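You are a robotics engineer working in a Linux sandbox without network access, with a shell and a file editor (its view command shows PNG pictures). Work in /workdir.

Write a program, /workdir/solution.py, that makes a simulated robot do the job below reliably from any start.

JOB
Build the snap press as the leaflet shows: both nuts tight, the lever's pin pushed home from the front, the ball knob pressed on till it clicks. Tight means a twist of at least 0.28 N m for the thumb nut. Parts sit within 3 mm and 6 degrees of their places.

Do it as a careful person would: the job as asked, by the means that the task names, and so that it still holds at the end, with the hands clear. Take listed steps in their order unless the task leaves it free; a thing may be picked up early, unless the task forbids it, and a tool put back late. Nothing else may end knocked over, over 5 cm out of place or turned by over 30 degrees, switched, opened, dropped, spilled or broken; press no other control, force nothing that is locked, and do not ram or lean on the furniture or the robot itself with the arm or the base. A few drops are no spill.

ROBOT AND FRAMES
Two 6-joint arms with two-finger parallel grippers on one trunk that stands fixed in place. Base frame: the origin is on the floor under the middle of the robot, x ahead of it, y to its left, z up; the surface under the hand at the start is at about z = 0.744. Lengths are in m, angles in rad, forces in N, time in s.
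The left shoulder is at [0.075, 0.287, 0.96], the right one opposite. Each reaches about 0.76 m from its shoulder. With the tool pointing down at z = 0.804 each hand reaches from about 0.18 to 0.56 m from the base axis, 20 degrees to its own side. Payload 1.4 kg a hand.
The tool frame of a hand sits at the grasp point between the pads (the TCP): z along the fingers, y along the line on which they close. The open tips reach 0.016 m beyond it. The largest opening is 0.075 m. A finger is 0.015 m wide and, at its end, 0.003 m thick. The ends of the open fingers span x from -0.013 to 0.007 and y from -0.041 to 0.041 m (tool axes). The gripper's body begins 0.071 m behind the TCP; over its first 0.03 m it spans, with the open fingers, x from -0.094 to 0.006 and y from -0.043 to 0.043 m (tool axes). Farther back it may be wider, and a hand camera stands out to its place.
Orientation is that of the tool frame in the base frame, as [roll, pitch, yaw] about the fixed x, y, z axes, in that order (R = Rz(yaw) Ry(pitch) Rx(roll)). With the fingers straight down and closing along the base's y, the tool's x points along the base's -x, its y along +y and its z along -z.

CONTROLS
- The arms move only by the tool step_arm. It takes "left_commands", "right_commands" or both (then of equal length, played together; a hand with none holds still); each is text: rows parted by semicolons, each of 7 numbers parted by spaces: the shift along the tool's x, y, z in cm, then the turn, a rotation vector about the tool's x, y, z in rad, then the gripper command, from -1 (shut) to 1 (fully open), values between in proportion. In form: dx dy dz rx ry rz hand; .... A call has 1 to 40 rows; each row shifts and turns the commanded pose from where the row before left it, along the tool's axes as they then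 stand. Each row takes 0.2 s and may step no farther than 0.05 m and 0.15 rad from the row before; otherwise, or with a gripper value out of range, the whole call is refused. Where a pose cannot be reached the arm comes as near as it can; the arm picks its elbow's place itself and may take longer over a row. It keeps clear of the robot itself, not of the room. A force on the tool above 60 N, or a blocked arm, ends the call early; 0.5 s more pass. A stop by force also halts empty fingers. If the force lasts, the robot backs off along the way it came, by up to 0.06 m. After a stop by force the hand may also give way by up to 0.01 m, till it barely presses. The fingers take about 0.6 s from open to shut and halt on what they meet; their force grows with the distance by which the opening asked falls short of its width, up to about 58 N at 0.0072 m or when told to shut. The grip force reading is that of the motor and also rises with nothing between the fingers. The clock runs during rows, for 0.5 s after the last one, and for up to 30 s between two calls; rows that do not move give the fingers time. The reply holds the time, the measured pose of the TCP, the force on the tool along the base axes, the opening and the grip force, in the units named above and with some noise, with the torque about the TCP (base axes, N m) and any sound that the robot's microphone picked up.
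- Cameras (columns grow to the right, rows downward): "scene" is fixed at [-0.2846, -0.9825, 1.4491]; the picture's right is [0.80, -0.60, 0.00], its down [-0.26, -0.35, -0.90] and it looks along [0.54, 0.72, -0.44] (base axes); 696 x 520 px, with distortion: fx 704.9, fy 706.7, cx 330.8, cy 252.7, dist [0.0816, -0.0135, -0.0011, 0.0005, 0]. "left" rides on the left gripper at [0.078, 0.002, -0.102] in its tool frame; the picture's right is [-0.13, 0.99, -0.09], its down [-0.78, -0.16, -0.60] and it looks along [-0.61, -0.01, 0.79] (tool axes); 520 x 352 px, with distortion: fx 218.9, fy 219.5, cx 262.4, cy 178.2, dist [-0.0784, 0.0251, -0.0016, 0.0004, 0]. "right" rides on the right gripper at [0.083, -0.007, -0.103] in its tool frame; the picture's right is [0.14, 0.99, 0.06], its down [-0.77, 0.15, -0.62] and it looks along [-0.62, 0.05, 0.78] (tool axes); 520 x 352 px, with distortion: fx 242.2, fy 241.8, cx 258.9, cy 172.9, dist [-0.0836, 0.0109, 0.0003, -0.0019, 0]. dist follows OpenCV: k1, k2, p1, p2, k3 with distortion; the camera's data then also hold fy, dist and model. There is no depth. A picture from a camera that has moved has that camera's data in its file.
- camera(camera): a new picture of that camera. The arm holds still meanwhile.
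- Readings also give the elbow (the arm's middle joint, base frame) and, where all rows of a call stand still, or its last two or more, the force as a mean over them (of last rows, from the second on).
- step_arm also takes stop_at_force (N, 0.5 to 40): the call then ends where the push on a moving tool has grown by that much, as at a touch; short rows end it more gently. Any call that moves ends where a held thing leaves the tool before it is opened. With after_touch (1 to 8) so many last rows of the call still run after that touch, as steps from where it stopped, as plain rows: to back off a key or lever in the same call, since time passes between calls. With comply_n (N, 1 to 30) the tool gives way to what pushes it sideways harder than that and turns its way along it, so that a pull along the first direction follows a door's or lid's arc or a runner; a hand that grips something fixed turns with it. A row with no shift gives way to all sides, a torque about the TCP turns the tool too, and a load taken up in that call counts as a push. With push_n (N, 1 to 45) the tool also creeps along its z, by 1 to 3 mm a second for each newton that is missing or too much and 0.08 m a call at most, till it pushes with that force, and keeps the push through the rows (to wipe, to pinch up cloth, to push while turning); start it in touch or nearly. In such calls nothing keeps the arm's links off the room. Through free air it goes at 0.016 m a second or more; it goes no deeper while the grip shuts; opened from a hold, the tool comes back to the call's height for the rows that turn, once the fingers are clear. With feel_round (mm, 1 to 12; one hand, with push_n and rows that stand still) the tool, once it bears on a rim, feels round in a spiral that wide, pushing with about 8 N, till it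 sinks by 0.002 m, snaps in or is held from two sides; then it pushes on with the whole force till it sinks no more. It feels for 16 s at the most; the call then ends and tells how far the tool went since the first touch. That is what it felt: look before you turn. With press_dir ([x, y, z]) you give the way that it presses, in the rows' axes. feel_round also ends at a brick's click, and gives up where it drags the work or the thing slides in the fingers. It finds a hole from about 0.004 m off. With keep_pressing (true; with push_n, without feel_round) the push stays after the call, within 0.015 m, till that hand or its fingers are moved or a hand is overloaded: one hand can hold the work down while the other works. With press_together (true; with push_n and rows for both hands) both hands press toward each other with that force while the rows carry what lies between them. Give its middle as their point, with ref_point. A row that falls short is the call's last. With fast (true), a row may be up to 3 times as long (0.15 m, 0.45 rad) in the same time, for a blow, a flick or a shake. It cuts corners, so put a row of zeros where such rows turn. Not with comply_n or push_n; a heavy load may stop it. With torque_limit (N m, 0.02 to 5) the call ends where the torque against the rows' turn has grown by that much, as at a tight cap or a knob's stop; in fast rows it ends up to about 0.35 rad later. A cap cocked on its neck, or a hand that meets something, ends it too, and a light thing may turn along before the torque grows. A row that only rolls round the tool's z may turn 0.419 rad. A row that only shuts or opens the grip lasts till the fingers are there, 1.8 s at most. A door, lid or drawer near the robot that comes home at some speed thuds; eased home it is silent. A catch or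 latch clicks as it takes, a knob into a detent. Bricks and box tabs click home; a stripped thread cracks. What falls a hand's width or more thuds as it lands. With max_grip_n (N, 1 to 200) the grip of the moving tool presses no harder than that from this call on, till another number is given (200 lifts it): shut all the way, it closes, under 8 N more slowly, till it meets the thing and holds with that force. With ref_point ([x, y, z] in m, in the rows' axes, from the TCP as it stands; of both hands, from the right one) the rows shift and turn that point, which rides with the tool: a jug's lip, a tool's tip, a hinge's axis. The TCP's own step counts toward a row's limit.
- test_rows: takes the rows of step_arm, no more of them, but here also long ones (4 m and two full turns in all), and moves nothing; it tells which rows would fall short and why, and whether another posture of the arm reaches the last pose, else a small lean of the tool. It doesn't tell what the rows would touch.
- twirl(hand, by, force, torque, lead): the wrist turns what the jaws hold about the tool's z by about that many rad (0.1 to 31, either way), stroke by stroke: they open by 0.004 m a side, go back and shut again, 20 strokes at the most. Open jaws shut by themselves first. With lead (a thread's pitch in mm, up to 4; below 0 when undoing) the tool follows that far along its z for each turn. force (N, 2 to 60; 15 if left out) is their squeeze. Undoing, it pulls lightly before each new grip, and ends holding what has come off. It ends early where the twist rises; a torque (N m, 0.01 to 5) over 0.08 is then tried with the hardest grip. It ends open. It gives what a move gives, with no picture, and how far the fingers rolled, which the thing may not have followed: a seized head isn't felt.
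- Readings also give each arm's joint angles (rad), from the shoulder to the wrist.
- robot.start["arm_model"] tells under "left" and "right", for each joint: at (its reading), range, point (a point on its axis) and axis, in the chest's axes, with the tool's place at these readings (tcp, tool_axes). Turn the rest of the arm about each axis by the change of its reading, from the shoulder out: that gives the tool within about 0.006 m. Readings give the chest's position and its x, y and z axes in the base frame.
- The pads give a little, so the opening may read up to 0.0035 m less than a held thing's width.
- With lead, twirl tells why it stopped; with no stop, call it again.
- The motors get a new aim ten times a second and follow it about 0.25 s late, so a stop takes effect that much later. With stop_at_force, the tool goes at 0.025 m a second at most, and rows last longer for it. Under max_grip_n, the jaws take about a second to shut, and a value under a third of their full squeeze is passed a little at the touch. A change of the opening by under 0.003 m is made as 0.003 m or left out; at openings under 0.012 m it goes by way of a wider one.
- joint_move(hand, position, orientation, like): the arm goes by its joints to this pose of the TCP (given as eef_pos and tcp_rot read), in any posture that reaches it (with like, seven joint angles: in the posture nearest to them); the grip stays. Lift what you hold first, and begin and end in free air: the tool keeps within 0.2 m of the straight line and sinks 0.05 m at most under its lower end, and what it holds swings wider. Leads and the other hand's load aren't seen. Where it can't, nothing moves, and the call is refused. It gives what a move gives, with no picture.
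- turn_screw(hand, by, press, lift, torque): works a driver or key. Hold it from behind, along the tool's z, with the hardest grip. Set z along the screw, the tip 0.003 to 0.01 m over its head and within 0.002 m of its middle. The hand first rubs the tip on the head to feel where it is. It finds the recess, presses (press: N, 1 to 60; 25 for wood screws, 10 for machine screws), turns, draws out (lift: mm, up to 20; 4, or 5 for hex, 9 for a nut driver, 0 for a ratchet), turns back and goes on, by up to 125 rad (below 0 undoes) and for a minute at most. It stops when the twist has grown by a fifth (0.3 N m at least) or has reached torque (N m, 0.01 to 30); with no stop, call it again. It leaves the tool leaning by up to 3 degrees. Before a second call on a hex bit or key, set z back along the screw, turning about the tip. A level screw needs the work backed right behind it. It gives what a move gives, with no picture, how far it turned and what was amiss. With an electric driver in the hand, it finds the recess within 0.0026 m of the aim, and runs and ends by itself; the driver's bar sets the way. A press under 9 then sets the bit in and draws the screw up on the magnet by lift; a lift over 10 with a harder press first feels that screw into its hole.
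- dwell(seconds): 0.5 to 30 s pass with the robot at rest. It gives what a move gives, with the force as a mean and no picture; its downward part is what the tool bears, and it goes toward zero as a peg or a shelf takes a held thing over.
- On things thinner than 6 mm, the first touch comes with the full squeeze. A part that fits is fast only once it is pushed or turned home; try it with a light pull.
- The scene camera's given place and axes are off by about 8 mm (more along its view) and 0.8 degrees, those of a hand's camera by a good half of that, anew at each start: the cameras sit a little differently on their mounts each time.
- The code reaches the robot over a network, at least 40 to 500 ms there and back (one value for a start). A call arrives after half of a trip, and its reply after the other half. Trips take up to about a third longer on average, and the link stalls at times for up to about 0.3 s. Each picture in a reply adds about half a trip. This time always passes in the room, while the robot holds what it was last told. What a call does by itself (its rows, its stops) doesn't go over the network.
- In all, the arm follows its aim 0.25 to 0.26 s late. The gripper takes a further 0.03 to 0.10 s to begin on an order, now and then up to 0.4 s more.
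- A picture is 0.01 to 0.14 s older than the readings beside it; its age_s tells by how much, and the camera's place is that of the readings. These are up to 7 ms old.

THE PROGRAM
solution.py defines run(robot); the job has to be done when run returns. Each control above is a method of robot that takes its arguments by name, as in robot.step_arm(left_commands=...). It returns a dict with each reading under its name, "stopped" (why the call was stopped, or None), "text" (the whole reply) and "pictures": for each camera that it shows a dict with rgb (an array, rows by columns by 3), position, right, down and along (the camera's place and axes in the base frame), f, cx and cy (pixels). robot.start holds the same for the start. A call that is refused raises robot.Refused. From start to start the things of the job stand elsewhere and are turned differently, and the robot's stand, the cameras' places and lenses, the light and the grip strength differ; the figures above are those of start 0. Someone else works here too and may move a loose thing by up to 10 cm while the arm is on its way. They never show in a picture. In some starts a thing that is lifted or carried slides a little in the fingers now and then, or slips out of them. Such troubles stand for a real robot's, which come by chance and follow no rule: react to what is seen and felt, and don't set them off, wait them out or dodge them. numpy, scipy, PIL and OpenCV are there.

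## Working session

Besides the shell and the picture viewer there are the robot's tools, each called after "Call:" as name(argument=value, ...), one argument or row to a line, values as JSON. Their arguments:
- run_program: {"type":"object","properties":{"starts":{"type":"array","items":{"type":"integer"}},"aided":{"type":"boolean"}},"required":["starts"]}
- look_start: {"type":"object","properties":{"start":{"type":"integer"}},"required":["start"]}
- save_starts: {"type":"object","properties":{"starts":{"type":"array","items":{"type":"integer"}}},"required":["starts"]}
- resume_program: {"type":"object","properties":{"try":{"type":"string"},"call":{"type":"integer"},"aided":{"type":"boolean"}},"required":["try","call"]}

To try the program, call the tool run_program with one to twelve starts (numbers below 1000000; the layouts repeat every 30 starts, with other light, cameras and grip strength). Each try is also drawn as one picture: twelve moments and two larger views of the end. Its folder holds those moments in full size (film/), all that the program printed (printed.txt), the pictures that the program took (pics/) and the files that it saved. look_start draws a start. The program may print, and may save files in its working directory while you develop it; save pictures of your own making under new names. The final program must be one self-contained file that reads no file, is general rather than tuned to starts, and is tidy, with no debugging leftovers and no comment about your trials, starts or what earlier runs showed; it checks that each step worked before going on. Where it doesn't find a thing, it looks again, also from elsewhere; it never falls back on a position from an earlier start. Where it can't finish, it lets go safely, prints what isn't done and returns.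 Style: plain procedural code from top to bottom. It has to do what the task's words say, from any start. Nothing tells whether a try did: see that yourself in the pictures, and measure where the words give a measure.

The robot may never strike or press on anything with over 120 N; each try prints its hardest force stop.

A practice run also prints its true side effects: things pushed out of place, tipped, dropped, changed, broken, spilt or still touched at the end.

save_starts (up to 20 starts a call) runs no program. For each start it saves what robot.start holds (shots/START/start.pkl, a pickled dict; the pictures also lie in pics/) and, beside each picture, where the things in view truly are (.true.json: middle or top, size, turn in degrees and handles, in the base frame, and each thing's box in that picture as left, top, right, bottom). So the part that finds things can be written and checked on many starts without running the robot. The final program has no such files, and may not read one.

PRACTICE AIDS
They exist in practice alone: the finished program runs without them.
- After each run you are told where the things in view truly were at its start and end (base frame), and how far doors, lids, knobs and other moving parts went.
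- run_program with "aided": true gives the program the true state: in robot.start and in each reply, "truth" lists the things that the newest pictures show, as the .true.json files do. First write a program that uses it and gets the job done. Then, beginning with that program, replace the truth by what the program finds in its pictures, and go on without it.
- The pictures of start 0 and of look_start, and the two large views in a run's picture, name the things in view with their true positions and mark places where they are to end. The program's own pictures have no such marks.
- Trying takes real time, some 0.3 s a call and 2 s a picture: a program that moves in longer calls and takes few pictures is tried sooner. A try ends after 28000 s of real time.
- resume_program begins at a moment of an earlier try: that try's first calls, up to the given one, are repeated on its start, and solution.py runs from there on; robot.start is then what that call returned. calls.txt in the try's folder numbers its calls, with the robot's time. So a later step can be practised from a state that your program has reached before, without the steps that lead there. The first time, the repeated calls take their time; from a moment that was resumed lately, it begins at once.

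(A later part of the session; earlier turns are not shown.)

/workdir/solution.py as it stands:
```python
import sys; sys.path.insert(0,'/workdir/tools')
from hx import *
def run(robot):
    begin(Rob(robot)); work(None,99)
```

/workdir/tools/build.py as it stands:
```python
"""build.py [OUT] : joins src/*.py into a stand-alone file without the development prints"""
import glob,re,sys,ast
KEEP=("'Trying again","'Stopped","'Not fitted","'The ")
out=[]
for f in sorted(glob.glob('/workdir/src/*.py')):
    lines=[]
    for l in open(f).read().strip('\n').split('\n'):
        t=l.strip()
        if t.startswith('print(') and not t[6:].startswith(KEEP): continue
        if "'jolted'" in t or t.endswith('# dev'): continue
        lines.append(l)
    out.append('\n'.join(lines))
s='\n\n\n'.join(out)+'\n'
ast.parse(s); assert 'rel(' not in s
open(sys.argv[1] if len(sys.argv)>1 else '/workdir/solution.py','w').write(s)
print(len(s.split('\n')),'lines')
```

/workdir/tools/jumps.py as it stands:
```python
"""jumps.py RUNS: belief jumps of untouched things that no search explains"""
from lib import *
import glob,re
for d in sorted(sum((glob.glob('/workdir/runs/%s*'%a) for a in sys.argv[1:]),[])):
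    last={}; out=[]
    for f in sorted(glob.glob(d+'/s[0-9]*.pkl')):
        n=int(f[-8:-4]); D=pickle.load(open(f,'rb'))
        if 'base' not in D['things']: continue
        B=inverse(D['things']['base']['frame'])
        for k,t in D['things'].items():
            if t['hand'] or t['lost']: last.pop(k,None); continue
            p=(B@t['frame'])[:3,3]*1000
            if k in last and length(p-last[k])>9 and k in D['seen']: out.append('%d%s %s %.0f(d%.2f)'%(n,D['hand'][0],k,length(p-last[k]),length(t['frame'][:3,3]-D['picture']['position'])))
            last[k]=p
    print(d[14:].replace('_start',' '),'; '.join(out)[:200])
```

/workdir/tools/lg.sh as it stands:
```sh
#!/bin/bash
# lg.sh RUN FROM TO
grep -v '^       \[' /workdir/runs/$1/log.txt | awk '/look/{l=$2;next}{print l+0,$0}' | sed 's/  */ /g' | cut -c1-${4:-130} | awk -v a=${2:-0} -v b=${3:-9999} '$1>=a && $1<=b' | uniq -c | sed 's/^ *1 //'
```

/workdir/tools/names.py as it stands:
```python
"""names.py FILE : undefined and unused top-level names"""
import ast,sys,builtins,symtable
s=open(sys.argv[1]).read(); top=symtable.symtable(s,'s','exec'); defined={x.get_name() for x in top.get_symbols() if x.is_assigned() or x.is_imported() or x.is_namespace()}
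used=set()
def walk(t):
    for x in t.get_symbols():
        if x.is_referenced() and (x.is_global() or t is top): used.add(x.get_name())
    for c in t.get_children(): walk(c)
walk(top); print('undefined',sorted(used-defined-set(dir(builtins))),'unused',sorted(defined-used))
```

Call:
run_program(
  starts=[181,182,183,184,185,186,187,188,189,190,191,192],
)

```text
start 181: the program ran to its end; ended at 2039 s after 969 calls; force stops 0; side effects: none; picture: runs/066_start181/film.png
truly, at the start (base frame, m): die table middle [0.696, 0.461, 0.74], turned 12.0 degrees; edge fence middle [0.77, -0.101, 0.747], turned 31.0 degrees; lower die middle [0.593, -0.131, 0.768], turned 127.0 degrees; return spring middle [0.47, -0.046, 0.782], turned -81.0 degrees; return spring middle [0.486, -0.157, 0.782], turned -81.0 degrees; guide bar middle [0.33, 0.428, 0.758], turned -80.0 degrees; ram middle [0.574, -0.245, 0.787], turned 176.0 degrees; press head middle [0.4, 0.187, 0.772], turned -50.0 degrees; press lever middle [0.443, 0.444, 0.761], turned 126.0 degrees; pivot pin middle [0.583, -0.188, 0.763], turned -139.0 degrees; thumb nut middle [0.478, -0.102, 0.764], turned 85.0 degrees; thumb nut middle [0.495, -0.212, 0.764], turned -119.0 degrees; ball knob middle [0.396, -0.119, 0.749], turned -78.0 degrees; cone spring middle [0.475, -0.435, 0.765], turned -102.0 degrees; tension disc middle [0.487, -0.381, 0.759], turned -102.0 degrees; tension nut middle [0.533, -0.448, 0.763], turned -102.0 degrees
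truly, at the end (base frame, m): die table middle [0.504, 0.139, 0.758], turned -84.0 degrees; edge fence middle [0.543, 0.144, 0.765], turned -85.0 degrees; lower die middle [0.505, 0.14, 0.764], turned 150.0 degrees; return spring middle [0.511, 0.071, 0.776], turned -65.0 degrees; return spring middle [0.498, 0.209, 0.776], turned -23.0 degrees; guide bar middle [0.505, 0.14, 0.807], turned 96.0 degrees; ram middle [0.504, 0.14, 0.831], turned -139.0 degrees; press head middle [0.504, 0.14, 0.866], turned -84.0 degrees; press lever middle [0.499, 0.191, 0.882], turned 94.0 degrees; pivot pin middle [0.5, 0.116, 0.885], turned -85.0 degrees; thumb nut middle [0.497, 0.209, 0.858], turned 179.0 degrees; thumb nut middle [0.511, 0.07, 0.858], turned -16.0 degrees; ball knob middle [0.492, 0.269, 0.88], turned 3.0 degrees; tension disc middle [0.487, -0.381, 0.759], turned -102.0 degrees; cone spring middle [0.475, -0.435, 0.765], turned -102.0 degrees; parts board middle [0.437, 0.427, 0.743], turned -80.0 degrees
BUILT
1816

start 182: the program ran to its end; ended at 1713 s after 1035 calls; force stops 0; side effects: none; picture: runs/066_start182/film.png
truly, at the start (base frame, m): die table middle [0.451, 0.172, 0.752], turned -159.0 degrees; edge fence middle [0.556, -0.412, 0.759], turned -179.0 degrees; lower die middle [0.55, -0.139, 0.78], turned -171.0 degrees; return spring middle [0.434, -0.124, 0.794], turned -70.0 degrees; return spring middle [0.472, -0.229, 0.794], turned -70.0 degrees; guide bar middle [0.388, 0.337, 0.769], turned -89.0 degrees; ram middle [0.583, -0.25, 0.799], turned -10.0 degrees; press head middle [0.614, 0.387, 0.774], turned -74.0 degrees; press lever middle [0.46, 0.355, 0.772], turned -89.0 degrees; pivot pin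 middle [0.567, -0.195, 0.775], turned -4.0 degrees; thumb nut middle [0.453, -0.176, 0.776], turned 80.0 degrees; thumb nut middle [0.491, -0.281, 0.776], turned 68.0 degrees; ball knob middle [0.381, -0.209, 0.761], turned -163.0 degrees; peg board middle [0.462, -0.202, 0.76], turned -70.0 degrees; pin rack middle [0.567, -0.195, 0.763], turned -74.0 degrees; parts board middle [0.468, 0.339, 0.754], turned -89.0 degrees
truly, at the end (base frame, m): die table middle [0.508, 0.04, 0.77], turned 88.0 degrees; edge fence middle [0.548, 0.04, 0.777], turned 90.0 degrees; lower die middle [0.509, 0.04, 0.776], turned 174.0 degrees; return spring middle [0.508, 0.109, 0.788], turned -67.0 degrees; return spring middle [0.508, -0.03, 0.788], turned 145.0 degrees; guide bar middle [0.508, 0.039, 0.819], turned 90.0 degrees; ram middle [0.508, 0.04, 0.843], turned 11.0 degrees; press head middle [0.508, 0.041, 0.878], turned -90.0 degrees; press lever middle [0.508, 0.091, 0.894], turned 84.0 degrees; pivot pin middle [0.502, 0.017, 0.896], turned 91.0 degrees; thumb nut middle [0.508, 0.11, 0.869], turned -67.0 degrees; thumb nut middle [0.508, -0.03, 0.869], turned -55.0 degrees; ball knob middle [0.508, 0.169, 0.891], turned 1.0 degrees; parts board middle [0.468, 0.339, 0.754], turned -89.0 degrees; peg board middle [0.462, -0.2, 0.76], turned -71.0 degrees; tension disc middle [0.508, -0.478, 0.77], turned -117.0 degrees
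BUILT
1716

start 183: the program ran to its end; ended at 1857 s after 951 calls; force stops 0; side effects: none; picture: runs/066_start183/film.png
truly, at the start (base frame, m): die table middle [0.322, 0.197, 0.757], turned -96.0 degrees; edge fence middle [0.345, -0.054, 0.763], turned -124.0 degrees; lower die middle [0.51, -0.117, 0.784], turned -6.0 degrees; return spring middle [0.428, -0.086, 0.798], turned -86.0 degrees; return spring middle [0.435, -0.196, 0.798], turned -86.0 degrees; guide bar middle [0.288, 0.389, 0.774], turned -76.0 degrees; ram middle [0.534, -0.228, 0.803], turned -112.0 degrees; press head middle [0.392, 0.152, 0.796], turned -75.0 degrees; press lever middle [0.369, 0.434, 0.776], turned -76.0 degrees; pivot pin middle [0.522, -0.172, 0.779], turned -71.0 degrees; thumb nut middle [0.431, -0.141, 0.78], turned 23.0 degrees; thumb nut middle [0.438, -0.251, 0.78], turned -114.0 degrees; ball knob middle [0.367, -0.126, 0.765], turned -81.0 degrees; peg board middle [0.433, -0.168, 0.764], turned -86.0 degrees; tension disc middle [0.422, -0.383, 0.775], turned -82.0 degrees; pin rack middle [0.522, -0.172, 0.767], turned -78.0 degrees
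truly, at the end (base frame, m): die table middle [0.441, 0.102, 0.774], turned -84.0 degrees; edge fence middle [0.479, 0.107, 0.781], turned 96.0 degrees; lower die middle [0.442, 0.102, 0.78], turned -22.0 degrees; return spring middle [0.448, 0.034, 0.792], turned 118.0 degrees; return spring middle [0.434, 0.172, 0.792], turned -59.0 degrees; guide bar middle [0.441, 0.102, 0.822], turned 96.0 degrees; ram middle [0.441, 0.103, 0.846], turned -70.0 degrees; press head middle [0.441, 0.103, 0.88], turned -84.0 degrees; press lever middle [0.436, 0.152, 0.896], turned 98.0 degrees; pivot pin middle [0.438, 0.079, 0.898], turned -84.0 degrees; thumb nut middle [0.434, 0.171, 0.872], turned 88.0 degrees; thumb nut middle [0.448, 0.034, 0.872], turned -26.0 degrees; ball knob middle [0.429, 0.229, 0.893], turned 3.0 degrees; tension disc middle [0.422, -0.383, 0.775], turned -82.0 degrees; cone spring middle [0.429, -0.436, 0.78], turned -82.0 degrees; felt washer middle [0.479, -0.375, 0.774], turned -82.0 degrees
BUILT
1767

start 184: the program ran to its end; ended at 1828 s after 1067 calls; force stops 0; side effects: none; picture: runs/066_start184/film.png
truly, at the start (base frame, m): die table middle [0.772, 0.32, 0.738], turned 53.0 degrees; edge fence middle [0.624, -0.344, 0.744], turned 57.0 degrees; lower die middle [0.554, -0.257, 0.765], turned -144.0 degrees; return spring middle [0.45, -0.207, 0.778], turned -99.0 degrees; return spring middle [0.432, -0.314, 0.778], turned -99.0 degrees; guide bar middle [0.429, 0.3, 0.755], turned -91.0 degrees; ram middle [0.545, -0.369, 0.783], turned 31.0 degrees; press head middle [0.466, 0.158, 0.77], turned 82.0 degrees; press lever middle [0.517, 0.281, 0.758], turned 139.0 degrees; pivot pin middle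 [0.55, -0.313, 0.759], turned -89.0 degrees; thumb nut middle [0.441, -0.261, 0.76], turned 59.0 degrees; thumb nut middle [0.424, -0.367, 0.76], turned 101.0 degrees; ball knob middle [0.371, -0.185, 0.746], turned -110.0 degrees; cone spring middle [0.401, -0.56, 0.765], turned -119.0 degrees; tension disc middle [0.43, -0.508, 0.758], turned -119.0 degrees; peg board middle [0.443, -0.549, 0.746], turned -119.0 degrees
truly, at the end (base frame, m): die table middle [0.518, -0.038, 0.755], turned 86.0 degrees; edge fence middle [0.556, -0.041, 0.761], turned 85.0 degrees; lower die middle [0.519, -0.038, 0.761], turned -151.0 degrees; return spring middle [0.512, -0.105, 0.772], turned -125.0 degrees; return spring middle [0.524, 0.03, 0.772], turned -69.0 degrees; guide bar middle [0.519, -0.038, 0.802], turned 85.0 degrees; ram middle [0.519, -0.038, 0.825], turned 53.0 degrees; press head middle [0.519, -0.039, 0.859], turned -95.0 degrees; press lever middle [0.523, 0.01, 0.875], turned 76.0 degrees; pivot pin middle [0.511, -0.061, 0.877], turned -95.0 degrees; thumb nut middle [0.524, 0.029, 0.851], turned -167.0 degrees; thumb nut middle [0.513, -0.105, 0.851], turned -61.0 degrees; ball knob middle [0.529, 0.085, 0.872], turned -6.0 degrees; peg board middle [0.437, -0.286, 0.745], turned -99.0 degrees; tension disc middle [0.43, -0.508, 0.758], turned -119.0 degrees; parts board middle [0.518, 0.262, 0.74], turned -102.0 degrees
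BUILT
1666

start 185: the program ran to its end; ended at 1676 s after 926 calls; force stops 0; side effects: none; picture: runs/066_start185/film.png
truly, at the start (base frame, m): die table middle [0.73, 0.428, 0.744], turned 178.0 degrees; edge fence middle [0.337, -0.399, 0.75], turned 130.0 degrees; lower die middle [0.516, -0.176, 0.77], turned 54.0 degrees; return spring middle [0.434, -0.167, 0.784], turned -95.0 degrees; return spring middle [0.424, -0.274, 0.784], turned -95.0 degrees; guide bar middle [0.395, 0.351, 0.76], turned 92.0 degrees; ram middle [0.521, -0.287, 0.789], turned -22.0 degrees; press head middle [0.429, 0.157, 0.765], turned -151.0 degrees; press lever middle [0.478, 0.368, 0.762], turned -92.0 degrees; pivot pin middle [0.519, -0.231, 0.765], turned 46.0 degrees; thumb nut middle [0.429, -0.221, 0.766], turned -55.0 degrees; thumb nut middle [0.419, -0.328, 0.766], turned -78.0 degrees; ball knob middle [0.338, -0.164, 0.752], turned -51.0 degrees; tension disc middle [0.382, -0.505, 0.764], turned -39.0 degrees; felt washer middle [0.42, -0.457, 0.764], turned -39.0 degrees; cone spring middle [0.427, -0.541, 0.77], turned -39.0 degrees
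truly, at the end (base frame, m): die table middle [0.485, 0.046, 0.761], turned -93.0 degrees; edge fence middle [0.523, 0.044, 0.767], turned 86.0 degrees; lower die middle [0.485, 0.046, 0.767], turned 33.0 degrees; return spring middle [0.481, -0.021, 0.778], turned -47.0 degrees; return spring middle [0.49, 0.113, 0.778], turned -58.0 degrees; guide bar middle [0.485, 0.046, 0.808], turned -93.0 degrees; ram middle [0.485, 0.046, 0.831], turned 11.0 degrees; press head middle [0.484, 0.047, 0.864], turned -94.0 degrees; press lever middle [0.488, 0.095, 0.88], turned 71.0 degrees; pivot pin middle [0.477, 0.025, 0.882], turned 86.0 degrees; thumb nut middle [0.489, 0.113, 0.856], turned -73.0 degrees; thumb nut middle [0.481, -0.021, 0.856], turned -53.0 degrees; ball knob middle [0.492, 0.171, 0.877], turned -30.0 degrees; felt washer middle [0.42, -0.457, 0.764], turned -39.0 degrees; tension disc middle [0.382, -0.505, 0.764], turned -39.0 degrees; peg board middle [0.427, -0.248, 0.751], turned -95.0 degrees
BUILT
1514

start 186: the program ran to its end; ended at 1899 s after 951 calls; force stops 0; side effects: none; picture: runs/066_start186/film.png
truly, at the start (base frame, m): die table middle [0.628, 0.377, 0.741], turned -50.0 degrees; edge fence middle [0.319, -0.406, 0.747], turned -144.0 degrees; lower die middle [0.464, -0.142, 0.769], turned 92.0 degrees; return spring middle [0.382, -0.143, 0.783], turned -91.0 degrees; return spring middle [0.38, -0.254, 0.783], turned -91.0 degrees; guide bar middle [0.377, 0.321, 0.757], turned 102.0 degrees; ram middle [0.458, -0.257, 0.788], turned 65.0 degrees; press head middle [0.333, 0.117, 0.773], turned -56.0 degrees; press lever middle [0.443, 0.374, 0.76], turned -82.0 degrees; pivot pin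 middle [0.461, -0.199, 0.763], turned -118.0 degrees; thumb nut middle [0.381, -0.199, 0.764], turned -54.0 degrees; thumb nut middle [0.379, -0.31, 0.764], turned 119.0 degrees; ball knob middle [0.295, -0.142, 0.749], turned 159.0 degrees; peg board middle [0.381, -0.226, 0.748], turned -91.0 degrees; pin rack middle [0.461, -0.199, 0.752], turned -93.0 degrees; tension disc middle [0.352, -0.478, 0.762], turned -97.0 degrees
truly, at the end (base frame, m): die table middle [0.428, 0.043, 0.759], turned -92.0 degrees; edge fence middle [0.467, 0.041, 0.765], turned -92.0 degrees; lower die middle [0.429, 0.042, 0.765], turned 91.0 degrees; return spring middle [0.426, -0.027, 0.777], turned -135.0 degrees; return spring middle [0.431, 0.112, 0.777], turned -70.0 degrees; guide bar middle [0.429, 0.042, 0.807], turned 88.0 degrees; ram middle [0.429, 0.042, 0.831], turned 99.0 degrees; press head middle [0.429, 0.043, 0.866], turned -92.0 degrees; press lever middle [0.43, 0.093, 0.882], turned 95.0 degrees; pivot pin middle [0.422, 0.019, 0.884], turned -93.0 degrees; thumb nut middle [0.432, 0.112, 0.857], turned -137.0 degrees; thumb nut middle [0.426, -0.027, 0.857], turned 72.0 degrees; ball knob middle [0.433, 0.171, 0.879], turned 4.0 degrees; tension disc middle [0.352, -0.478, 0.762], turned -97.0 degrees; peg board middle [0.381, -0.226, 0.748], turned -91.0 degrees; felt washer middle [0.415, -0.486, 0.762], turned -97.0 degrees
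BUILT
1790

start 187: the program ran to its end; ended at 1900 s after 1008 calls; force stops 0; side effects: none; picture: runs/066_start187/film.png
truly, at the start (base frame, m): die table middle [0.662, 0.275, 0.753], turned 56.0 degrees; edge fence middle [0.654, -0.359, 0.759], turned 123.0 degrees; lower die middle [0.462, -0.236, 0.78], turned -166.0 degrees; return spring middle [0.369, -0.174, 0.793], turned -82.0 degrees; return spring middle [0.384, -0.281, 0.793], turned -82.0 degrees; guide bar middle [0.353, 0.273, 0.77], turned 84.0 degrees; ram middle [0.47, -0.347, 0.798], turned 118.0 degrees; press head middle [0.333, 0.104, 0.761], turned 40.0 degrees; press lever middle [0.45, 0.298, 0.773], turned 154.0 degrees; pivot pin middle [0.466, -0.292, 0.775], turned -85.0 degrees; thumb nut middle [0.377, -0.228, 0.775], turned 47.0 degrees; thumb nut middle [0.391, -0.335, 0.775], turned -118.0 degrees; ball knob middle [0.325, -0.29, 0.761], turned -89.0 degrees; peg board middle [0.38, -0.255, 0.76], turned -82.0 degrees; pin rack middle [0.466, -0.292, 0.763], turned -86.0 degrees; parts board middle [0.453, 0.287, 0.755], turned -84.0 degrees
truly, at the end (base frame, m): die table middle [0.448, 0.003, 0.77], turned 86.0 degrees; lower die middle [0.449, 0.004, 0.776], turned 176.0 degrees; return spring middle [0.453, 0.071, 0.788], turned -67.0 degrees; return spring middle [0.445, -0.063, 0.788], turned -11.0 degrees; guide bar middle [0.449, 0.003, 0.817], turned -93.0 degrees; ram middle [0.449, 0.003, 0.84], turned 165.0 degrees; press head middle [0.449, 0.003, 0.874], turned -94.0 degrees; press lever middle [0.452, 0.052, 0.89], turned 89.0 degrees; pivot pin middle [0.442, -0.019, 0.892], turned -94.0 degrees; thumb nut middle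 [0.453, 0.071, 0.866], turned 153.0 degrees; thumb nut middle [0.444, -0.064, 0.866], turned 5.0 degrees; ball knob middle [0.458, 0.127, 0.886], turned -6.0 degrees; tension disc middle [0.377, -0.454, 0.774], turned -119.0 degrees; peg board middle [0.38, -0.255, 0.76], turned -82.0 degrees; cone spring middle [0.348, -0.507, 0.781], turned -119.0 degrees; pin rack middle [0.466, -0.292, 0.763], turned -86.0 degrees
BUILT
1754

start 188: the program ran to its end; ended at 1647 s after 896 calls; force stops 0; side effects: none; picture: runs/066_start188/film.png
truly, at the start (base frame, m): die table middle [0.638, 0.301, 0.752], turned -10.0 degrees; edge fence middle [0.593, -0.4, 0.758], turned -149.0 degrees; lower die middle [0.502, -0.235, 0.78], turned -93.0 degrees; return spring middle [0.422, -0.182, 0.794], turned -105.0 degrees; return spring middle [0.394, -0.289, 0.794], turned -105.0 degrees; guide bar middle [0.341, 0.297, 0.769], turned 89.0 degrees; ram middle [0.513, -0.35, 0.798], turned -127.0 degrees; press head middle [0.634, 0.298, 0.788], turned -109.0 degrees; press lever middle [0.433, 0.298, 0.772], turned 110.0 degrees; pivot pin middle [0.508, -0.292, 0.774], turned -154.0 degrees; thumb nut middle [0.408, -0.236, 0.775], turned 44.0 degrees; thumb nut middle [0.379, -0.343, 0.775], turned -123.0 degrees; ball knob middle [0.308, -0.218, 0.76], turned -87.0 degrees; peg board middle [0.401, -0.263, 0.759], turned -105.0 degrees; parts board middle [0.425, 0.28, 0.754], turned -91.0 degrees; pin rack middle [0.508, -0.292, 0.763], turned -85.0 degrees
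truly, at the end (base frame, m): die table middle [0.455, -0.022, 0.77], turned -90.0 degrees; edge fence middle [0.493, -0.022, 0.776], turned -90.0 degrees; lower die middle [0.455, -0.021, 0.776], turned -85.0 degrees; return spring middle [0.454, -0.091, 0.788], turned -127.0 degrees; return spring middle [0.457, 0.048, 0.788], turned -75.0 degrees; guide bar middle [0.455, -0.022, 0.818], turned -91.0 degrees; ram middle [0.455, -0.022, 0.842], turned -88.0 degrees; press head middle [0.455, -0.021, 0.877], turned -91.0 degrees; press lever middle [0.456, 0.029, 0.892], turned 87.0 degrees; pivot pin middle [0.449, -0.045, 0.895], turned 89.0 degrees; thumb nut middle [0.456, 0.048, 0.868], turned 124.0 degrees; thumb nut middle [0.454, -0.09, 0.868], turned -7.0 degrees; ball knob middle [0.457, 0.106, 0.889], turned -3.0 degrees; peg board middle [0.401, -0.263, 0.759], turned -105.0 degrees; parts board middle [0.425, 0.28, 0.754], turned -91.0 degrees; tension disc middle [0.394, -0.499, 0.77], turned -120.0 degrees
BUILT
1555

start 189: the program ran to its end; ended at 1437 s after 814 calls; force stops 0; side effects: none; picture: runs/066_start189/film.png
truly, at the start (base frame, m): die table middle [0.667, 0.374, 0.75], turned -124.0 degrees; edge fence middle [0.615, -0.344, 0.756], turned 72.0 degrees; lower die middle [0.527, -0.193, 0.777], turned -48.0 degrees; return spring middle [0.456, -0.166, 0.791], turned -102.0 degrees; return spring middle [0.433, -0.274, 0.791], turned -102.0 degrees; guide bar middle [0.368, 0.259, 0.766], turned -52.0 degrees; ram middle [0.526, -0.307, 0.796], turned -179.0 degrees; press head middle [0.633, 0.41, 0.771], turned 49.0 degrees; press lever middle [0.451, 0.306, 0.769], turned 178.0 degrees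; pivot pin middle [0.527, -0.25, 0.772], turned -34.0 degrees; thumb nut middle [0.444, -0.22, 0.773], turned -29.0 degrees; thumb nut middle [0.421, -0.328, 0.773], turned 87.0 degrees; ball knob middle [0.342, -0.138, 0.758], turned -55.0 degrees; tension disc middle [0.409, -0.459, 0.77], turned -74.0 degrees; cone spring middle [0.426, -0.514, 0.776], turned -74.0 degrees; peg board middle [0.447, -0.478, 0.758], turned -74.0 degrees
truly, at the end (base frame, m): die table middle [0.483, 0.02, 0.767], turned 90.0 degrees; edge fence middle [0.523, 0.02, 0.774], turned 89.0 degrees; lower die middle [0.484, 0.02, 0.773], turned -54.0 degrees; return spring middle [0.483, -0.049, 0.785], turned -110.0 degrees; return spring middle [0.485, 0.09, 0.785], turned -72.0 degrees; guide bar middle [0.483, 0.02, 0.816], turned -90.0 degrees; ram middle [0.484, 0.02, 0.84], turned -154.0 degrees; press head middle [0.484, 0.021, 0.874], turned -91.0 degrees; press lever middle [0.485, 0.071, 0.89], turned 93.0 degrees; pivot pin middle [0.478, -0.003, 0.893], turned -90.0 degrees; thumb nut middle [0.484, 0.089, 0.866], turned -28.0 degrees; thumb nut middle [0.483, -0.049, 0.866], turned 112.0 degrees; ball knob middle [0.486, 0.148, 0.887], turned -8.0 degrees; tension disc middle [0.409, -0.459, 0.77], turned -74.0 degrees; parts board middle [0.456, 0.295, 0.751], turned -74.0 degrees; felt washer middle [0.469, -0.441, 0.77], turned -74.0 degrees
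BUILT
1427

start 190: the program ran to its end; ended at 1810 s after 943 calls; force stops 0; side effects: none; picture: runs/066_start190/film.png
truly, at the start (base frame, m): die table middle [0.712, 0.332, 0.746], turned 93.0 degrees; edge fence middle [0.365, -0.336, 0.752], turned 91.0 degrees; lower die middle [0.565, -0.145, 0.773], turned 119.0 degrees; return spring middle [0.469, -0.201, 0.786], turned -92.0 degrees; return spring middle [0.465, -0.306, 0.786], turned -92.0 degrees; guide bar middle [0.413, 0.243, 0.763], turned 75.0 degrees; ram middle [0.571, -0.253, 0.79], turned -134.0 degrees; press head middle [0.568, 0.198, 0.785], turned 80.0 degrees; press lever middle [0.512, 0.271, 0.766], turned -98.0 degrees; pivot pin middle [0.568, -0.199, 0.767], turned 107.0 degrees; thumb nut middle [0.467, -0.254, 0.768], turned 153.0 degrees; thumb nut middle [0.463, -0.358, 0.768], turned 17.0 degrees; ball knob middle [0.385, -0.23, 0.754], turned -131.0 degrees; cone spring middle [0.444, -0.535, 0.771], turned -98.0 degrees; tension disc middle [0.451, -0.481, 0.765], turned -98.0 degrees; peg board middle [0.476, -0.512, 0.754], turned -98.0 degrees
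truly, at the end (base frame, m): die table middle [0.523, 0.004, 0.763], turned 87.0 degrees; lower die middle [0.524, 0.004, 0.769], turned 107.0 degrees; return spring middle [0.528, 0.069, 0.78], turned -54.0 degrees; return spring middle [0.52, -0.061, 0.78], turned 111.0 degrees; guide bar middle [0.523, 0.004, 0.809], turned 87.0 degrees; ram middle [0.524, 0.004, 0.831], turned -105.0 degrees; press head middle [0.524, 0.004, 0.864], turned -93.0 degrees; press lever middle [0.527, 0.051, 0.879], turned 80.0 degrees; pivot pin middle [0.518, -0.018, 0.881], turned -94.0 degrees; thumb nut middle [0.527, 0.069, 0.856], turned -129.0 degrees; thumb nut middle [0.52, -0.061, 0.856], turned 102.0 degrees; ball knob middle [0.531, 0.124, 0.876], turned -4.0 degrees; peg board middle [0.465, -0.28, 0.753], turned -92.0 degrees; tension disc middle [0.451, -0.481, 0.765], turned -98.0 degrees; parts board middle [0.508, 0.253, 0.749], turned -98.0 degrees; cone spring middle [0.444, -0.535, 0.771], turned -98.0 degrees
BUILT
1607

start 191: the program ran to its end; ended at 1663 s after 907 calls; force stops 0; side effects: none; picture: runs/066_start191/film.png
truly, at the start (base frame, m): die table middle [0.464, 0.17, 0.737], turned 179.0 degrees; edge fence middle [0.453, -0.435, 0.743], turned -156.0 degrees; lower die middle [0.497, -0.199, 0.764], turned 19.0 degrees; return spring middle [0.425, -0.199, 0.778], turned -99.0 degrees; return spring middle [0.406, -0.307, 0.778], turned -99.0 degrees; guide bar middle [0.341, 0.349, 0.753], turned -67.0 degrees; ram middle [0.487, -0.313, 0.783], turned 38.0 degrees; press head middle [0.61, 0.387, 0.759], turned -20.0 degrees; press lever middle [0.424, 0.334, 0.755], turned -102.0 degrees; pivot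 pin middle [0.492, -0.256, 0.759], turned -151.0 degrees; thumb nut middle [0.416, -0.253, 0.76], turned -68.0 degrees; thumb nut middle [0.397, -0.362, 0.76], turned 171.0 degrees; ball knob middle [0.342, -0.113, 0.745], turned -126.0 degrees; peg board middle [0.411, -0.28, 0.744], turned -99.0 degrees; pin rack middle [0.492, -0.256, 0.748], turned -95.0 degrees; tension disc middle [0.397, -0.521, 0.756], turned -94.0 degrees
truly, at the end (base frame, m): die table middle [0.462, 0.009, 0.755], turned -89.0 degrees; edge fence middle [0.501, 0.009, 0.761], turned -90.0 degrees; lower die middle [0.463, 0.009, 0.761], turned 13.0 degrees; return spring middle [0.462, 0.077, 0.772], turned -81.0 degrees; return spring middle [0.463, -0.06, 0.772], turned -18.0 degrees; guide bar middle [0.463, 0.008, 0.803], turned 91.0 degrees; ram middle [0.463, 0.009, 0.826], turned 70.0 degrees; press head middle [0.463, 0.008, 0.861], turned -89.0 degrees; press lever middle [0.461, 0.058, 0.877], turned 93.0 degrees; pivot pin middle [0.458, -0.015, 0.879], turned 91.0 degrees; thumb nut middle [0.462, 0.077, 0.852], turned -91.0 degrees; thumb nut middle [0.463, -0.06, 0.852], turned 150.0 degrees; ball knob middle [0.46, 0.135, 0.874], turned 1.0 degrees; peg board middle [0.411, -0.281, 0.744], turned -99.0 degrees; parts board middle [0.423, 0.311, 0.739], turned -102.0 degrees; tension disc middle [0.397, -0.521, 0.756], turned -94.0 degrees
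BUILT
1487

start 192: the program ran to its end; ended at 2093 s after 1097 calls; force stops 0; side effects: none; picture: runs/066_start192/film.png
truly, at the start (base frame, m): edge fence middle [0.586, -0.218, 0.759], turned -148.0 degrees; lower die middle [0.497, -0.048, 0.78], turned -62.0 degrees; return spring middle [0.401, -0.078, 0.794], turned -90.0 degrees; return spring middle [0.4, -0.19, 0.794], turned -90.0 degrees; guide bar middle [0.331, 0.452, 0.77], turned -97.0 degrees; ram middle [0.475, -0.161, 0.799], turned 53.0 degrees; press head middle [0.559, 0.499, 0.76], turned 154.0 degrees; press lever middle [0.408, 0.447, 0.773], turned -117.0 degrees; pivot pin middle [0.486, -0.105, 0.775], turned -31.0 degrees; thumb nut middle [0.4, -0.134, 0.776], turned 123.0 degrees; thumb nut middle [0.4, -0.245, 0.776], turned 137.0 degrees; ball knob middle [0.315, -0.092, 0.761], turned -79.0 degrees; cone spring middle [0.379, -0.402, 0.776], turned -126.0 degrees; tension nut middle [0.424, -0.436, 0.774], turned -126.0 degrees; tension disc middle [0.409, -0.36, 0.77], turned -126.0 degrees; peg board middle [0.417, -0.398, 0.759], turned -126.0 degrees
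truly, at the end (base frame, m): die table middle [0.44, 0.11, 0.77], turned 91.0 degrees; edge fence middle [0.479, 0.111, 0.777], turned -90.0 degrees; lower die middle [0.441, 0.11, 0.776], turned -31.0 degrees; return spring middle [0.441, 0.04, 0.788], turned 109.0 degrees; return spring middle [0.44, 0.18, 0.788], turned -45.0 degrees; guide bar middle [0.44, 0.11, 0.819], turned 90.0 degrees; ram middle [0.44, 0.11, 0.843], turned 73.0 degrees; press head middle [0.44, 0.11, 0.878], turned -90.0 degrees; press lever middle [0.44, 0.16, 0.894], turned 90.0 degrees; pivot pin middle [0.434, 0.086, 0.896], turned 90.0 degrees; thumb nut middle [0.44, 0.18, 0.869], turned -45.0 degrees; thumb nut middle [0.441, 0.041, 0.869], turned 1.0 degrees; ball knob middle [0.439, 0.239, 0.891], turned -3.0 degrees; cone spring middle [0.379, -0.402, 0.776], turned -126.0 degrees; tension disc middle [0.409, -0.36, 0.77], turned -126.0 degrees; tension nut middle [0.424, -0.436, 0.774], turned -126.0 degrees
BUILT
1848
```

```bash
cd /workdir; cat > tools/near.sh <<'E'
#!/bin/bash
for d in /workdir/runs/$1_start*; do echo -n "== ${d: -3}: "; grep -v '^       \[' $d/log.txt | awk '/look/{l=$2;next}{print l+0,$0}' | grep -E "Trying|heard|stopped|entered.* [2-9]$" | grep -v "heard: snap" | sed 's/  */ /g; s/Trying again: //; s/stopped in row//' | cut -c1-60 | tr '\n' ';'; echo " tighten x$(grep -c ^tighten $d/log.txt)"; done
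E
bash tools/near.sh 066; for d in runs/066_start*; do grep -B3 "^confirm nut" $d/log.txt | grep stroke | awk '$7>40{printf "%s ",$4}'; echo -n "| "; done; echo; cd tools; python - 066 < jumps.py | awk 'NF>2'; cd ..; python tools/build.py; python tools/names.py solution.py; cp solution.py solution_067.txt; grep -n "print(" solution.py; grep -n -i -E "open\(|pickle|/workdir|truth|# dev|jolted'|start [0-9]|run [0-9]" solution.py
```

```text
== 181: 532 [575]  21 (left hand): the held thing left the tool; the; tighten x2
== 182: 467 [534]  11 (left hand): the held thing left the tool; the;582 entered nut 2 2;859 the pin has turned in the fingers;906 [939]  2 (right hand): the arm was blocked; the commande;962 the knob is not where it was; tighten x3
== 183: 103 the die table is not to be seen;161 the guide bar is not where it was; tighten x2
== 184: 77 the fingers missed the die table;145 the fingers missed the die table; tighten x2
== 185: 57 the die table is not where it was;206 entered fence 2; tighten x2
== 186: 165 entered fence 2;292 the spring 2 does not go home;323 entered spring 2 2;518 [553]  18 (left hand): the held thing left the tool; the;920 entered knob 2; tighten x2
== 187: 160 [161]  8 (right hand): the held thing left the tool; the;160 the fence slipped out;598 entered nut 1 6; tighten x2
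== 188: 106 the lower die is not where it was;185 entered fence 2;464 entered nut 1 2; tighten x2
== 189: 420 [477]  14 (left hand): the held thing left the tool; the; tighten x2
== 190: 46 the die table is not where it was;462 entered nut 1 2;485 [569]  11 (left hand): the held thing left the tool; the;616 the nut 2 has turned in the fingers; tighten x2
== 191: 574 the nut 2 has turned in the fingers;818 entered pin 2; tighten x2
== 192: 29 the fingers missed the die table;54 the fingers missed the die table;73 the fingers missed the die table;94 the fingers missed the die table;114 the fingers missed the die table;390 the spring 2 has turned in the fingers;396 the spring 2 does not go home;496 entered guide bar 2;703 entered nut 1 3;790 [791]  5 (right hand): the held thing left the tool; the;790 the nut 2 slipped out; tighten x2
0.49 0.68 0.29 0.57 | 0.44 0.67 0.45 0.85 | 0.49 0.67 0.18 0.57 | 0.54 0.65 0.45 0.85 | 0.55 0.91 0.39 1.18 | 0.22 0.57 0.32 0.57 | 0.54 0.77 0.50 0.64 | 0.43 0.57 0.21 0.70 | 0.63 0.52 0.57 | 0.52 0.67 0.74 | 0.64 0.27 0.60 | 0.66 0.46 0.79 | 
066 185 328r spring 2 10(d0.26)
2379 lines
undefined [] unused ['run', 'set_in']
2345:            print('Trying again:', trouble)
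2360:            print('The %s hand is not clear yet: %s' % (hand, trouble))
2372:        print('The press is built.')
2374:        print('Stopped:', trouble)
2375:        print('Not fitted:', ', '.join(name for name in SEATS if not things.get(name, {}).get('built')))
749:def in_the_open(points):
777:    return (0.15 + 0.85 * colour / colour_count) * (lines / line_count if blur else 1) * in_the_open(apply(frames, inside)).mean(1) ** 4
```

```bash
cd /workdir; cmp solution.py solution_067.txt && echo same; wc -l solution.py; python tools/names.py solution.py; bash tools/lg.sh 066_start192 0 140 | head -120
```

```text
same
2378 solution.py
undefined [] unused ['run', 'set_in']
20 confirm head [0.65 0.64 0.64 0.6 0.58] [106.4 363.9 -86.8 -87.8 -53.9 -89.2]
20 confirm guide bar [0.8 0.82 0.92] [-108. 343.6 -47.6 0.4 -2.2 -6.8]
20 confirm lever [0.57 0.6 0.52 0.47 0.63] [ 3.7 -84.7 -58. -67.2 66.4 -72.3]
20 confirm die table [0.8 0.81 0.74 0.78] [233.2 280.2 -10.9 -1. 0.2 114. ]
20 confirm fence [0.73 0.76 0.72 0.75 0.74] [ 104.6 -328.6 -17.1 0.6 -0.4 -58.2]
20 confirm knob [0.84 0.83 0.84 0.74] [-169.4 50.5 455.5 61.2 76.4 -81.1]
20 CHECKPOINT 20 0 die table t=24
20 pick die table left 6.3 skew 10
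29 grip die table left w 51.4 55.4 s 0.989 [-0.3 0.5 0.2]
29 Trying again: the fingers missed the die table
38 find_near die table [0.41 0.43 0.38 0.38 0.38 0.38] [0.674 0.389 0.743] [0.028 0.029 0.999]
38 confirm die table [0.78 0.75] [241.4 281.5 -15.9 0.5 0.1 114.2]
40 confirm die table [0.75] [241.1 281.4 -16.3 0.2 -0. 114.2]
44 find_near die table [0.45 0.45 0.4 0.4 0.4 0.41] [0.674 0.388 0.743] [ 0.026 -0.016 1. ]
44 confirm die table [0.77 0.84] [241. 281.1 -15.5 -0.2 -0.5 114.3]
46 confirm die table [0.79] [240.6 280.9 -16.1 -0.4 -0.3 114.2]
46 pick die table left 8.0 skew 10
54 grip die table left w 51.5 55.4 s 0.990 [-0.4 -0.8 -0.1]
54 Trying again: the fingers missed the die table
63 find_near die table [0.42 0.43 0.39 0.38 0.38 0.38] [0.676 0.389 0.742] [-0.013 -0.022 1. ]
63 confirm die table [0.75 0.69] [241.8 282.6 -16.6 -0.6 -0.3 115. ]
65 confirm die table [0.83] [240.9 282.5 -16.4 -0.4 -0.2 115. ]
65 pick die table left 7.8 skew 20
73 grip die table left w 51.5 60.9 s 0.990 [-1.1 -0.4 -0.3]
73 Trying again: the fingers missed the die table
84 find_near die table [0.37 0.39 0.35 0.35 0.35 0.36] [0.68 0.418 0.741] [-0.087 0.038 0.995]
84 confirm die table [0.76 0.82] [245.4 312.2 -17.7 -1. 1.2 115.8]
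86 confirm die table [0.7] [245.2 312. -17.4 -0.7 0.6 115.6]
86 pick die table left 7.4 skew 20
94 grip die table left w 51.5 59.7 s 0.991 [-1.7 -0.3 -1. ]
94 Trying again: the fingers missed the die table
104 find_near die table [0.41 0.4 0.37 0.36 0.37 0.37] [0.678 0.423 0.742] [-0.005 0.01 1. ]
104 confirm die table [0.77 0.72] [244.2 314.2 -17. -0.2 0.1 116.5]
106 confirm die table [0.76] [244.1 313.3 -16.9 -0.3 0.1 116.4]
106 pick die table left 6.5 skew 20
114 grip die table left w 51.5 60.0 s 0.991 [-0.5 -0.3 -0.9]
114 Trying again: the fingers missed the die table
123 find_near die table [0.44 0.46 0.39 0.41 0.41 0.41] [0.676 0.421 0.745] [0.051 0.019 0.999]
123 confirm die table [0.76 0.74] [243. 312.1 -14.9 1.4 -1. 114.5]
125 confirm die table [0.71] [243.5 314.1 -15.7 0.9 -0.5 114.5]
125 pick die table left 4.9 skew 0
134 grip die table left w 51.5 51.3 s 0.991 [-0.7 -1.3 -0.8]
140 carry die table inf 0.07
140 aside die table 4.2
```

```bash
cd /workdir; grep -n "skew" src/*.py | head -40; grep -n "fingers missed" -B40 -A25 src/j_handling.py | head -160
```

```text
src/h_grasps.py:213:    """A hand's best hold on a thing where it lies. Fingers that come askew turn the thing into line as they shut;
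src/h_grasps.py:217:    grasps, widths, skew = symmetries[turned] @ option['grasps'][which], option['widths'][which], np.hypot(swivel, lean) * DEG
src/h_grasps.py:221:    openings = np.minimum((widths + 2 * JAW_PLAY - 0.006 * daring + 0.02 * np.sin(skew)) / np.cos(skew), OPEN)
src/h_grasps.py:224:    costs = cost_of(name, hand, tools, openings, lift_for(name)) + option['onward'][which] + 6 * skew + DARING * daring
src/h_grasps.py:230:        if not skew[best] or np.isinf(costs[best]) or fingers_clear(name, hand, entry, openings[best]) > 0.0015 and swung[1] > min(swung[0], 0.002):
src/j_handling.py:148:    print('pick', name, hand, round(hold['cost'], 1), 'skew %.0f' % (length(difference(hold['entry'], hold['grasp'])[3:]) / DEG))
37-
38-def approach(name, hand, grasp, opening):
39-    """Brings the fingers to a thing, looking on the way whether it is still there."""
40-    arm, loose, shots = arms[hand], not things[name]['hand'], []
41-    if loose:
42-        park(OTHER[hand])
43-    arm['opening'] = min(opening + 0.02, OPEN)
44-    for distance, least in ((0.09, 0.4), (0.035, 0.35), (0.005, 0.25)):
45-        tool = frame_of(name) @ grasp
46-        if distance > 0.05:
47-            go(hand, first_view(hand, tool))
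48-        elif distance > 0.01:
49-            arm['opening'] = opening and widest_opening(hand, tool, opening)
50-            go(hand, joints_wanted(hand, backed_off(tool, distance)))
51-        else:
52-            for stage in (0.024, 0.014, distance):
53-                close_in(hand, backed_off(tool, stage), (arm['opening'] - opening) / 4 + 0.0015)
54-        shots.append(look(hand))
55-        missing = shots[-1]['seen'].get(name, 1) <= least - 0.08 * (kind_of(name) in FAINT)
56-        if missing or loose and turn_if_reversed(name, shots):
57-            things[name]['lost'] = loose and (missing or not confirm(name, shots))
58-            glide(hand, backed_off(arm['tool'], max(0.035 - distance, 0)), 0.008)
59-            raise Trouble('the %s is not where it was' % name)
60-    settle(hand, frame_of(name) @ grasp)
61-
62-
63-def withdraw(hand, opening):
64-    set_jaws(hand, opening)
65-    glide(hand, backed_off(arms[hand]['tool'], 0.035), 0.008)
66-
67-
68-def grip(name, hold):
69-    hand, grasp, width = hold['hand'], hold['grasp'], hold['width']
70-    arm, thing = arms[hand], things[name]
71-    set_jaws(hand, 0)
72-    print('grip', name, hand, 'w %.1f %.1f s %.3f' % (width * 1000, arm['width'] * 1000, things[name]['size']), ((frame_of(name) @ hold['entry'] - arm['tool'])[:3, 3] * 1000).round(1))
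73-    if not -0.004 < arm['width'] - width < 0.002:
74-        withdraw(hand, hold['opening'])
75-        thing['lost'] = not thing['hand']
76-        thing['missed'].append(frame_of(name) @ hold['entry'])
77:        raise Trouble('the fingers missed the ' + name)
78-    if name == 'die table' and abs(arm['width'] - 0.052 * thing['size']) < 0.002:
79-        fuse(slopes_of(name)[6:], np.log([(arm['width'] + 0.00085) / 0.052 / thing['size']]), 0.002)
80-    slopes = tool_slopes(hand, frame_of(name)[:3, 3])
81-    slopes[:6], slopes[6] = 0, slopes_of(name)[6]
82-    miss = difference(inverse(arm['tool']) @ frame_of(name) @ hold['entry'], pose()) * (1, 0, 1, 0, 1, 0)
83-    believe(name, arm['tool'] @ nudged(pose(), miss) @ inverse(grasp), thing['size'], slopes, np.array([1, 0.4, 1, 10, 20, 10, 0]) * MM, hand)
84-
85-
86-def follow_slide(name, shots):
87-    """Fits a held thing to pictures; where it fits badly, tries whether it has slid or turned in the fingers."""
88-    before, shares = snapshot(), shares_of(name, shots)
89-    if min(shares, default=1) <= 0.4 and name != 'pin':
90-        guesses = [(max(np.mean(shares) + 0.1, 0.46) + 0.08 * is_engaged(name), snapshot())]
91-        for x, z, angle in RANDOM.normal(size=(50, 3)) * (0.002, 0.002, 16):
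92-            recall(before)
93-            things[name]['frame'] = shift(x, 0, PAD + z) @ turn(EY, angle) @ shift(z=-PAD) @ things[name]['frame']
94-            loosen(name, np.array([2, 0.3, 2, 10, 70, 10, 0]) * MM)
95-            guesses.append((sum(shares_of(name, shots)[:len(shares)]) / len(shares) - abs(angle) / 1000, snapshot()))
96-        print('slid?', name, np.round(shares, 2), np.round([guesses[0][0], max(guess[0] for guess in guesses[1:])], 2))
97-        recall(max(guesses, key=lambda guess: guess[0])[1])
98-
99-
100-def watch(name, hands):
101-    """Looks how a held thing sits in the fingers and by the press."""
102-    thing, held = things[name], things[name]['frame']
```

```bash
cd /workdir; bash tools/lg.sh 066_start184 0 140 | grep -n "die table" | head -40; grep -h "^ *[0-9]* *pick .* skew [12]" runs/0[56]*_start*/log.txt | awk '{$1=""; print}' | sed 's/left\|right//; s/[0-9]*\.[0-9]//' | sort | uniq -c
```

```text
4:20 confirm die table [0.83 0.83 0.81 0.82] [224.5 374.2 -18.8 0.1 0.4 147.4]
7:20 CHECKPOINT 20 0 die table t=22
8:25 find_near die table [0.22 0.21 0.2 0.21 0.2 0.21] [0.761 0.323 0.733] [-0.036 -0.005 0.999]
9:25 confirm die table [0.77 0.75] [232.5 376.7 -17.7 -1.5 0.2 147.7]
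10:27 confirm die table [0.78] [232.4 375.8 -18.4 -1.4 0.1 147.7]
11:27 draw die table -1.4 [ 6. 52. 77.] [-74. -8. 0.]
12:47 find_near die table [0.23 0.22 0.2 0.22 0.17 0.16] [0.694 0.317 0.734] [-0.017 0.045 0.999]
13:47 confirm die table [0.8 0.77] [161.4 364.8 -19.9 -0.8 0.7 143.9]
14:49 confirm die table [0.67] [161.9 365.4 -19.8 -1. 0.3 144.1]
15:49 draw die table -1.1 [ 4. 40. 31.] [-40. 57. 0.]
16:67 find_near die table [0.24 0.26 0.22 0.22 0.21 0.21] [0.654 0.364 0.732] [-0.023 0.012 1. ]
17:67 confirm die table [0.73 0.74] [117.4 409.4 -21.3 -0.7 -0.1 132.8]
18:69 confirm die table [0.67] [117. 409.3 -21.9 -0.4 -0.1 132.6]
19:69 pick die table left 17.8 skew 55
20:77 grip die table left w 26.4 0.0 s 0.961 [-5.9 -0.2 -7.3]
21:77 Trying again: the fingers missed the die table
22:88 find_near die table [0.38 0.38 0.34 0.33 0.34 0.34] [0.669 0.36 0.733] [-0.009 0.024 1. ]
23:88 confirm die table [0.8 0.75] [134. 407.8 -20. -0.5 0.2 139.6]
24:90 confirm die table [0.74] [132.6 406.2 -22.2 -0.6 0.1 139.6]
25:94 find_near die table [0.24 0.25 0.2 0.23 0.23 0.2 ] [0.668 0.361 0.734] [0.037 0.016 0.999]
26:94 confirm die table [0.86 0.73] [132.7 405.8 -20.3 -0.3 -0.2 139.4]
27:96 confirm die table [0.74] [133.2 406.1 -20.4 -0.5 -0.2 139.5]
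28:96 draw die table -1.8 [ 49. 40. -46.] [-68. 22. 0.]
29:115 find_near die table [0.3 0.3 0.26 0.25 0.26 0.26] [0.599 0.379 0.732] [-0.025 0.014 1. ]
30:115 confirm die table [0.74 0.75] [ 61.6 420.3 -21.4 -0.8 0.1 136.7]
31:117 confirm die table [0.86] [ 61.3 420.2 -21.9 -0.6 0. 136.7]
32:117 draw die table -1.4 [21. 30. 20.] [-44. 8. 0.]
33:134 find_near die table [0.4 0.4 0.35 0.36 0.34 0.36] [0.555 0.379 0.732] [-0.019 0.009 1. ]
34:134 confirm die table [0.77 0.77] [ 19.1 417.8 -21.1 -1.3 0.2 128.3]
35:136 confirm die table [0.84] [ 18.1 416.2 -22.1 -1.2 0.1 128.2]
36:136 pick die table left 26.0 skew 55
      3  die table   skew 10
      7  die table   skew 20
      4  fence   skew 10
      9  fence   skew 14
      5  fence   skew 17
      4  fence   skew 24
```

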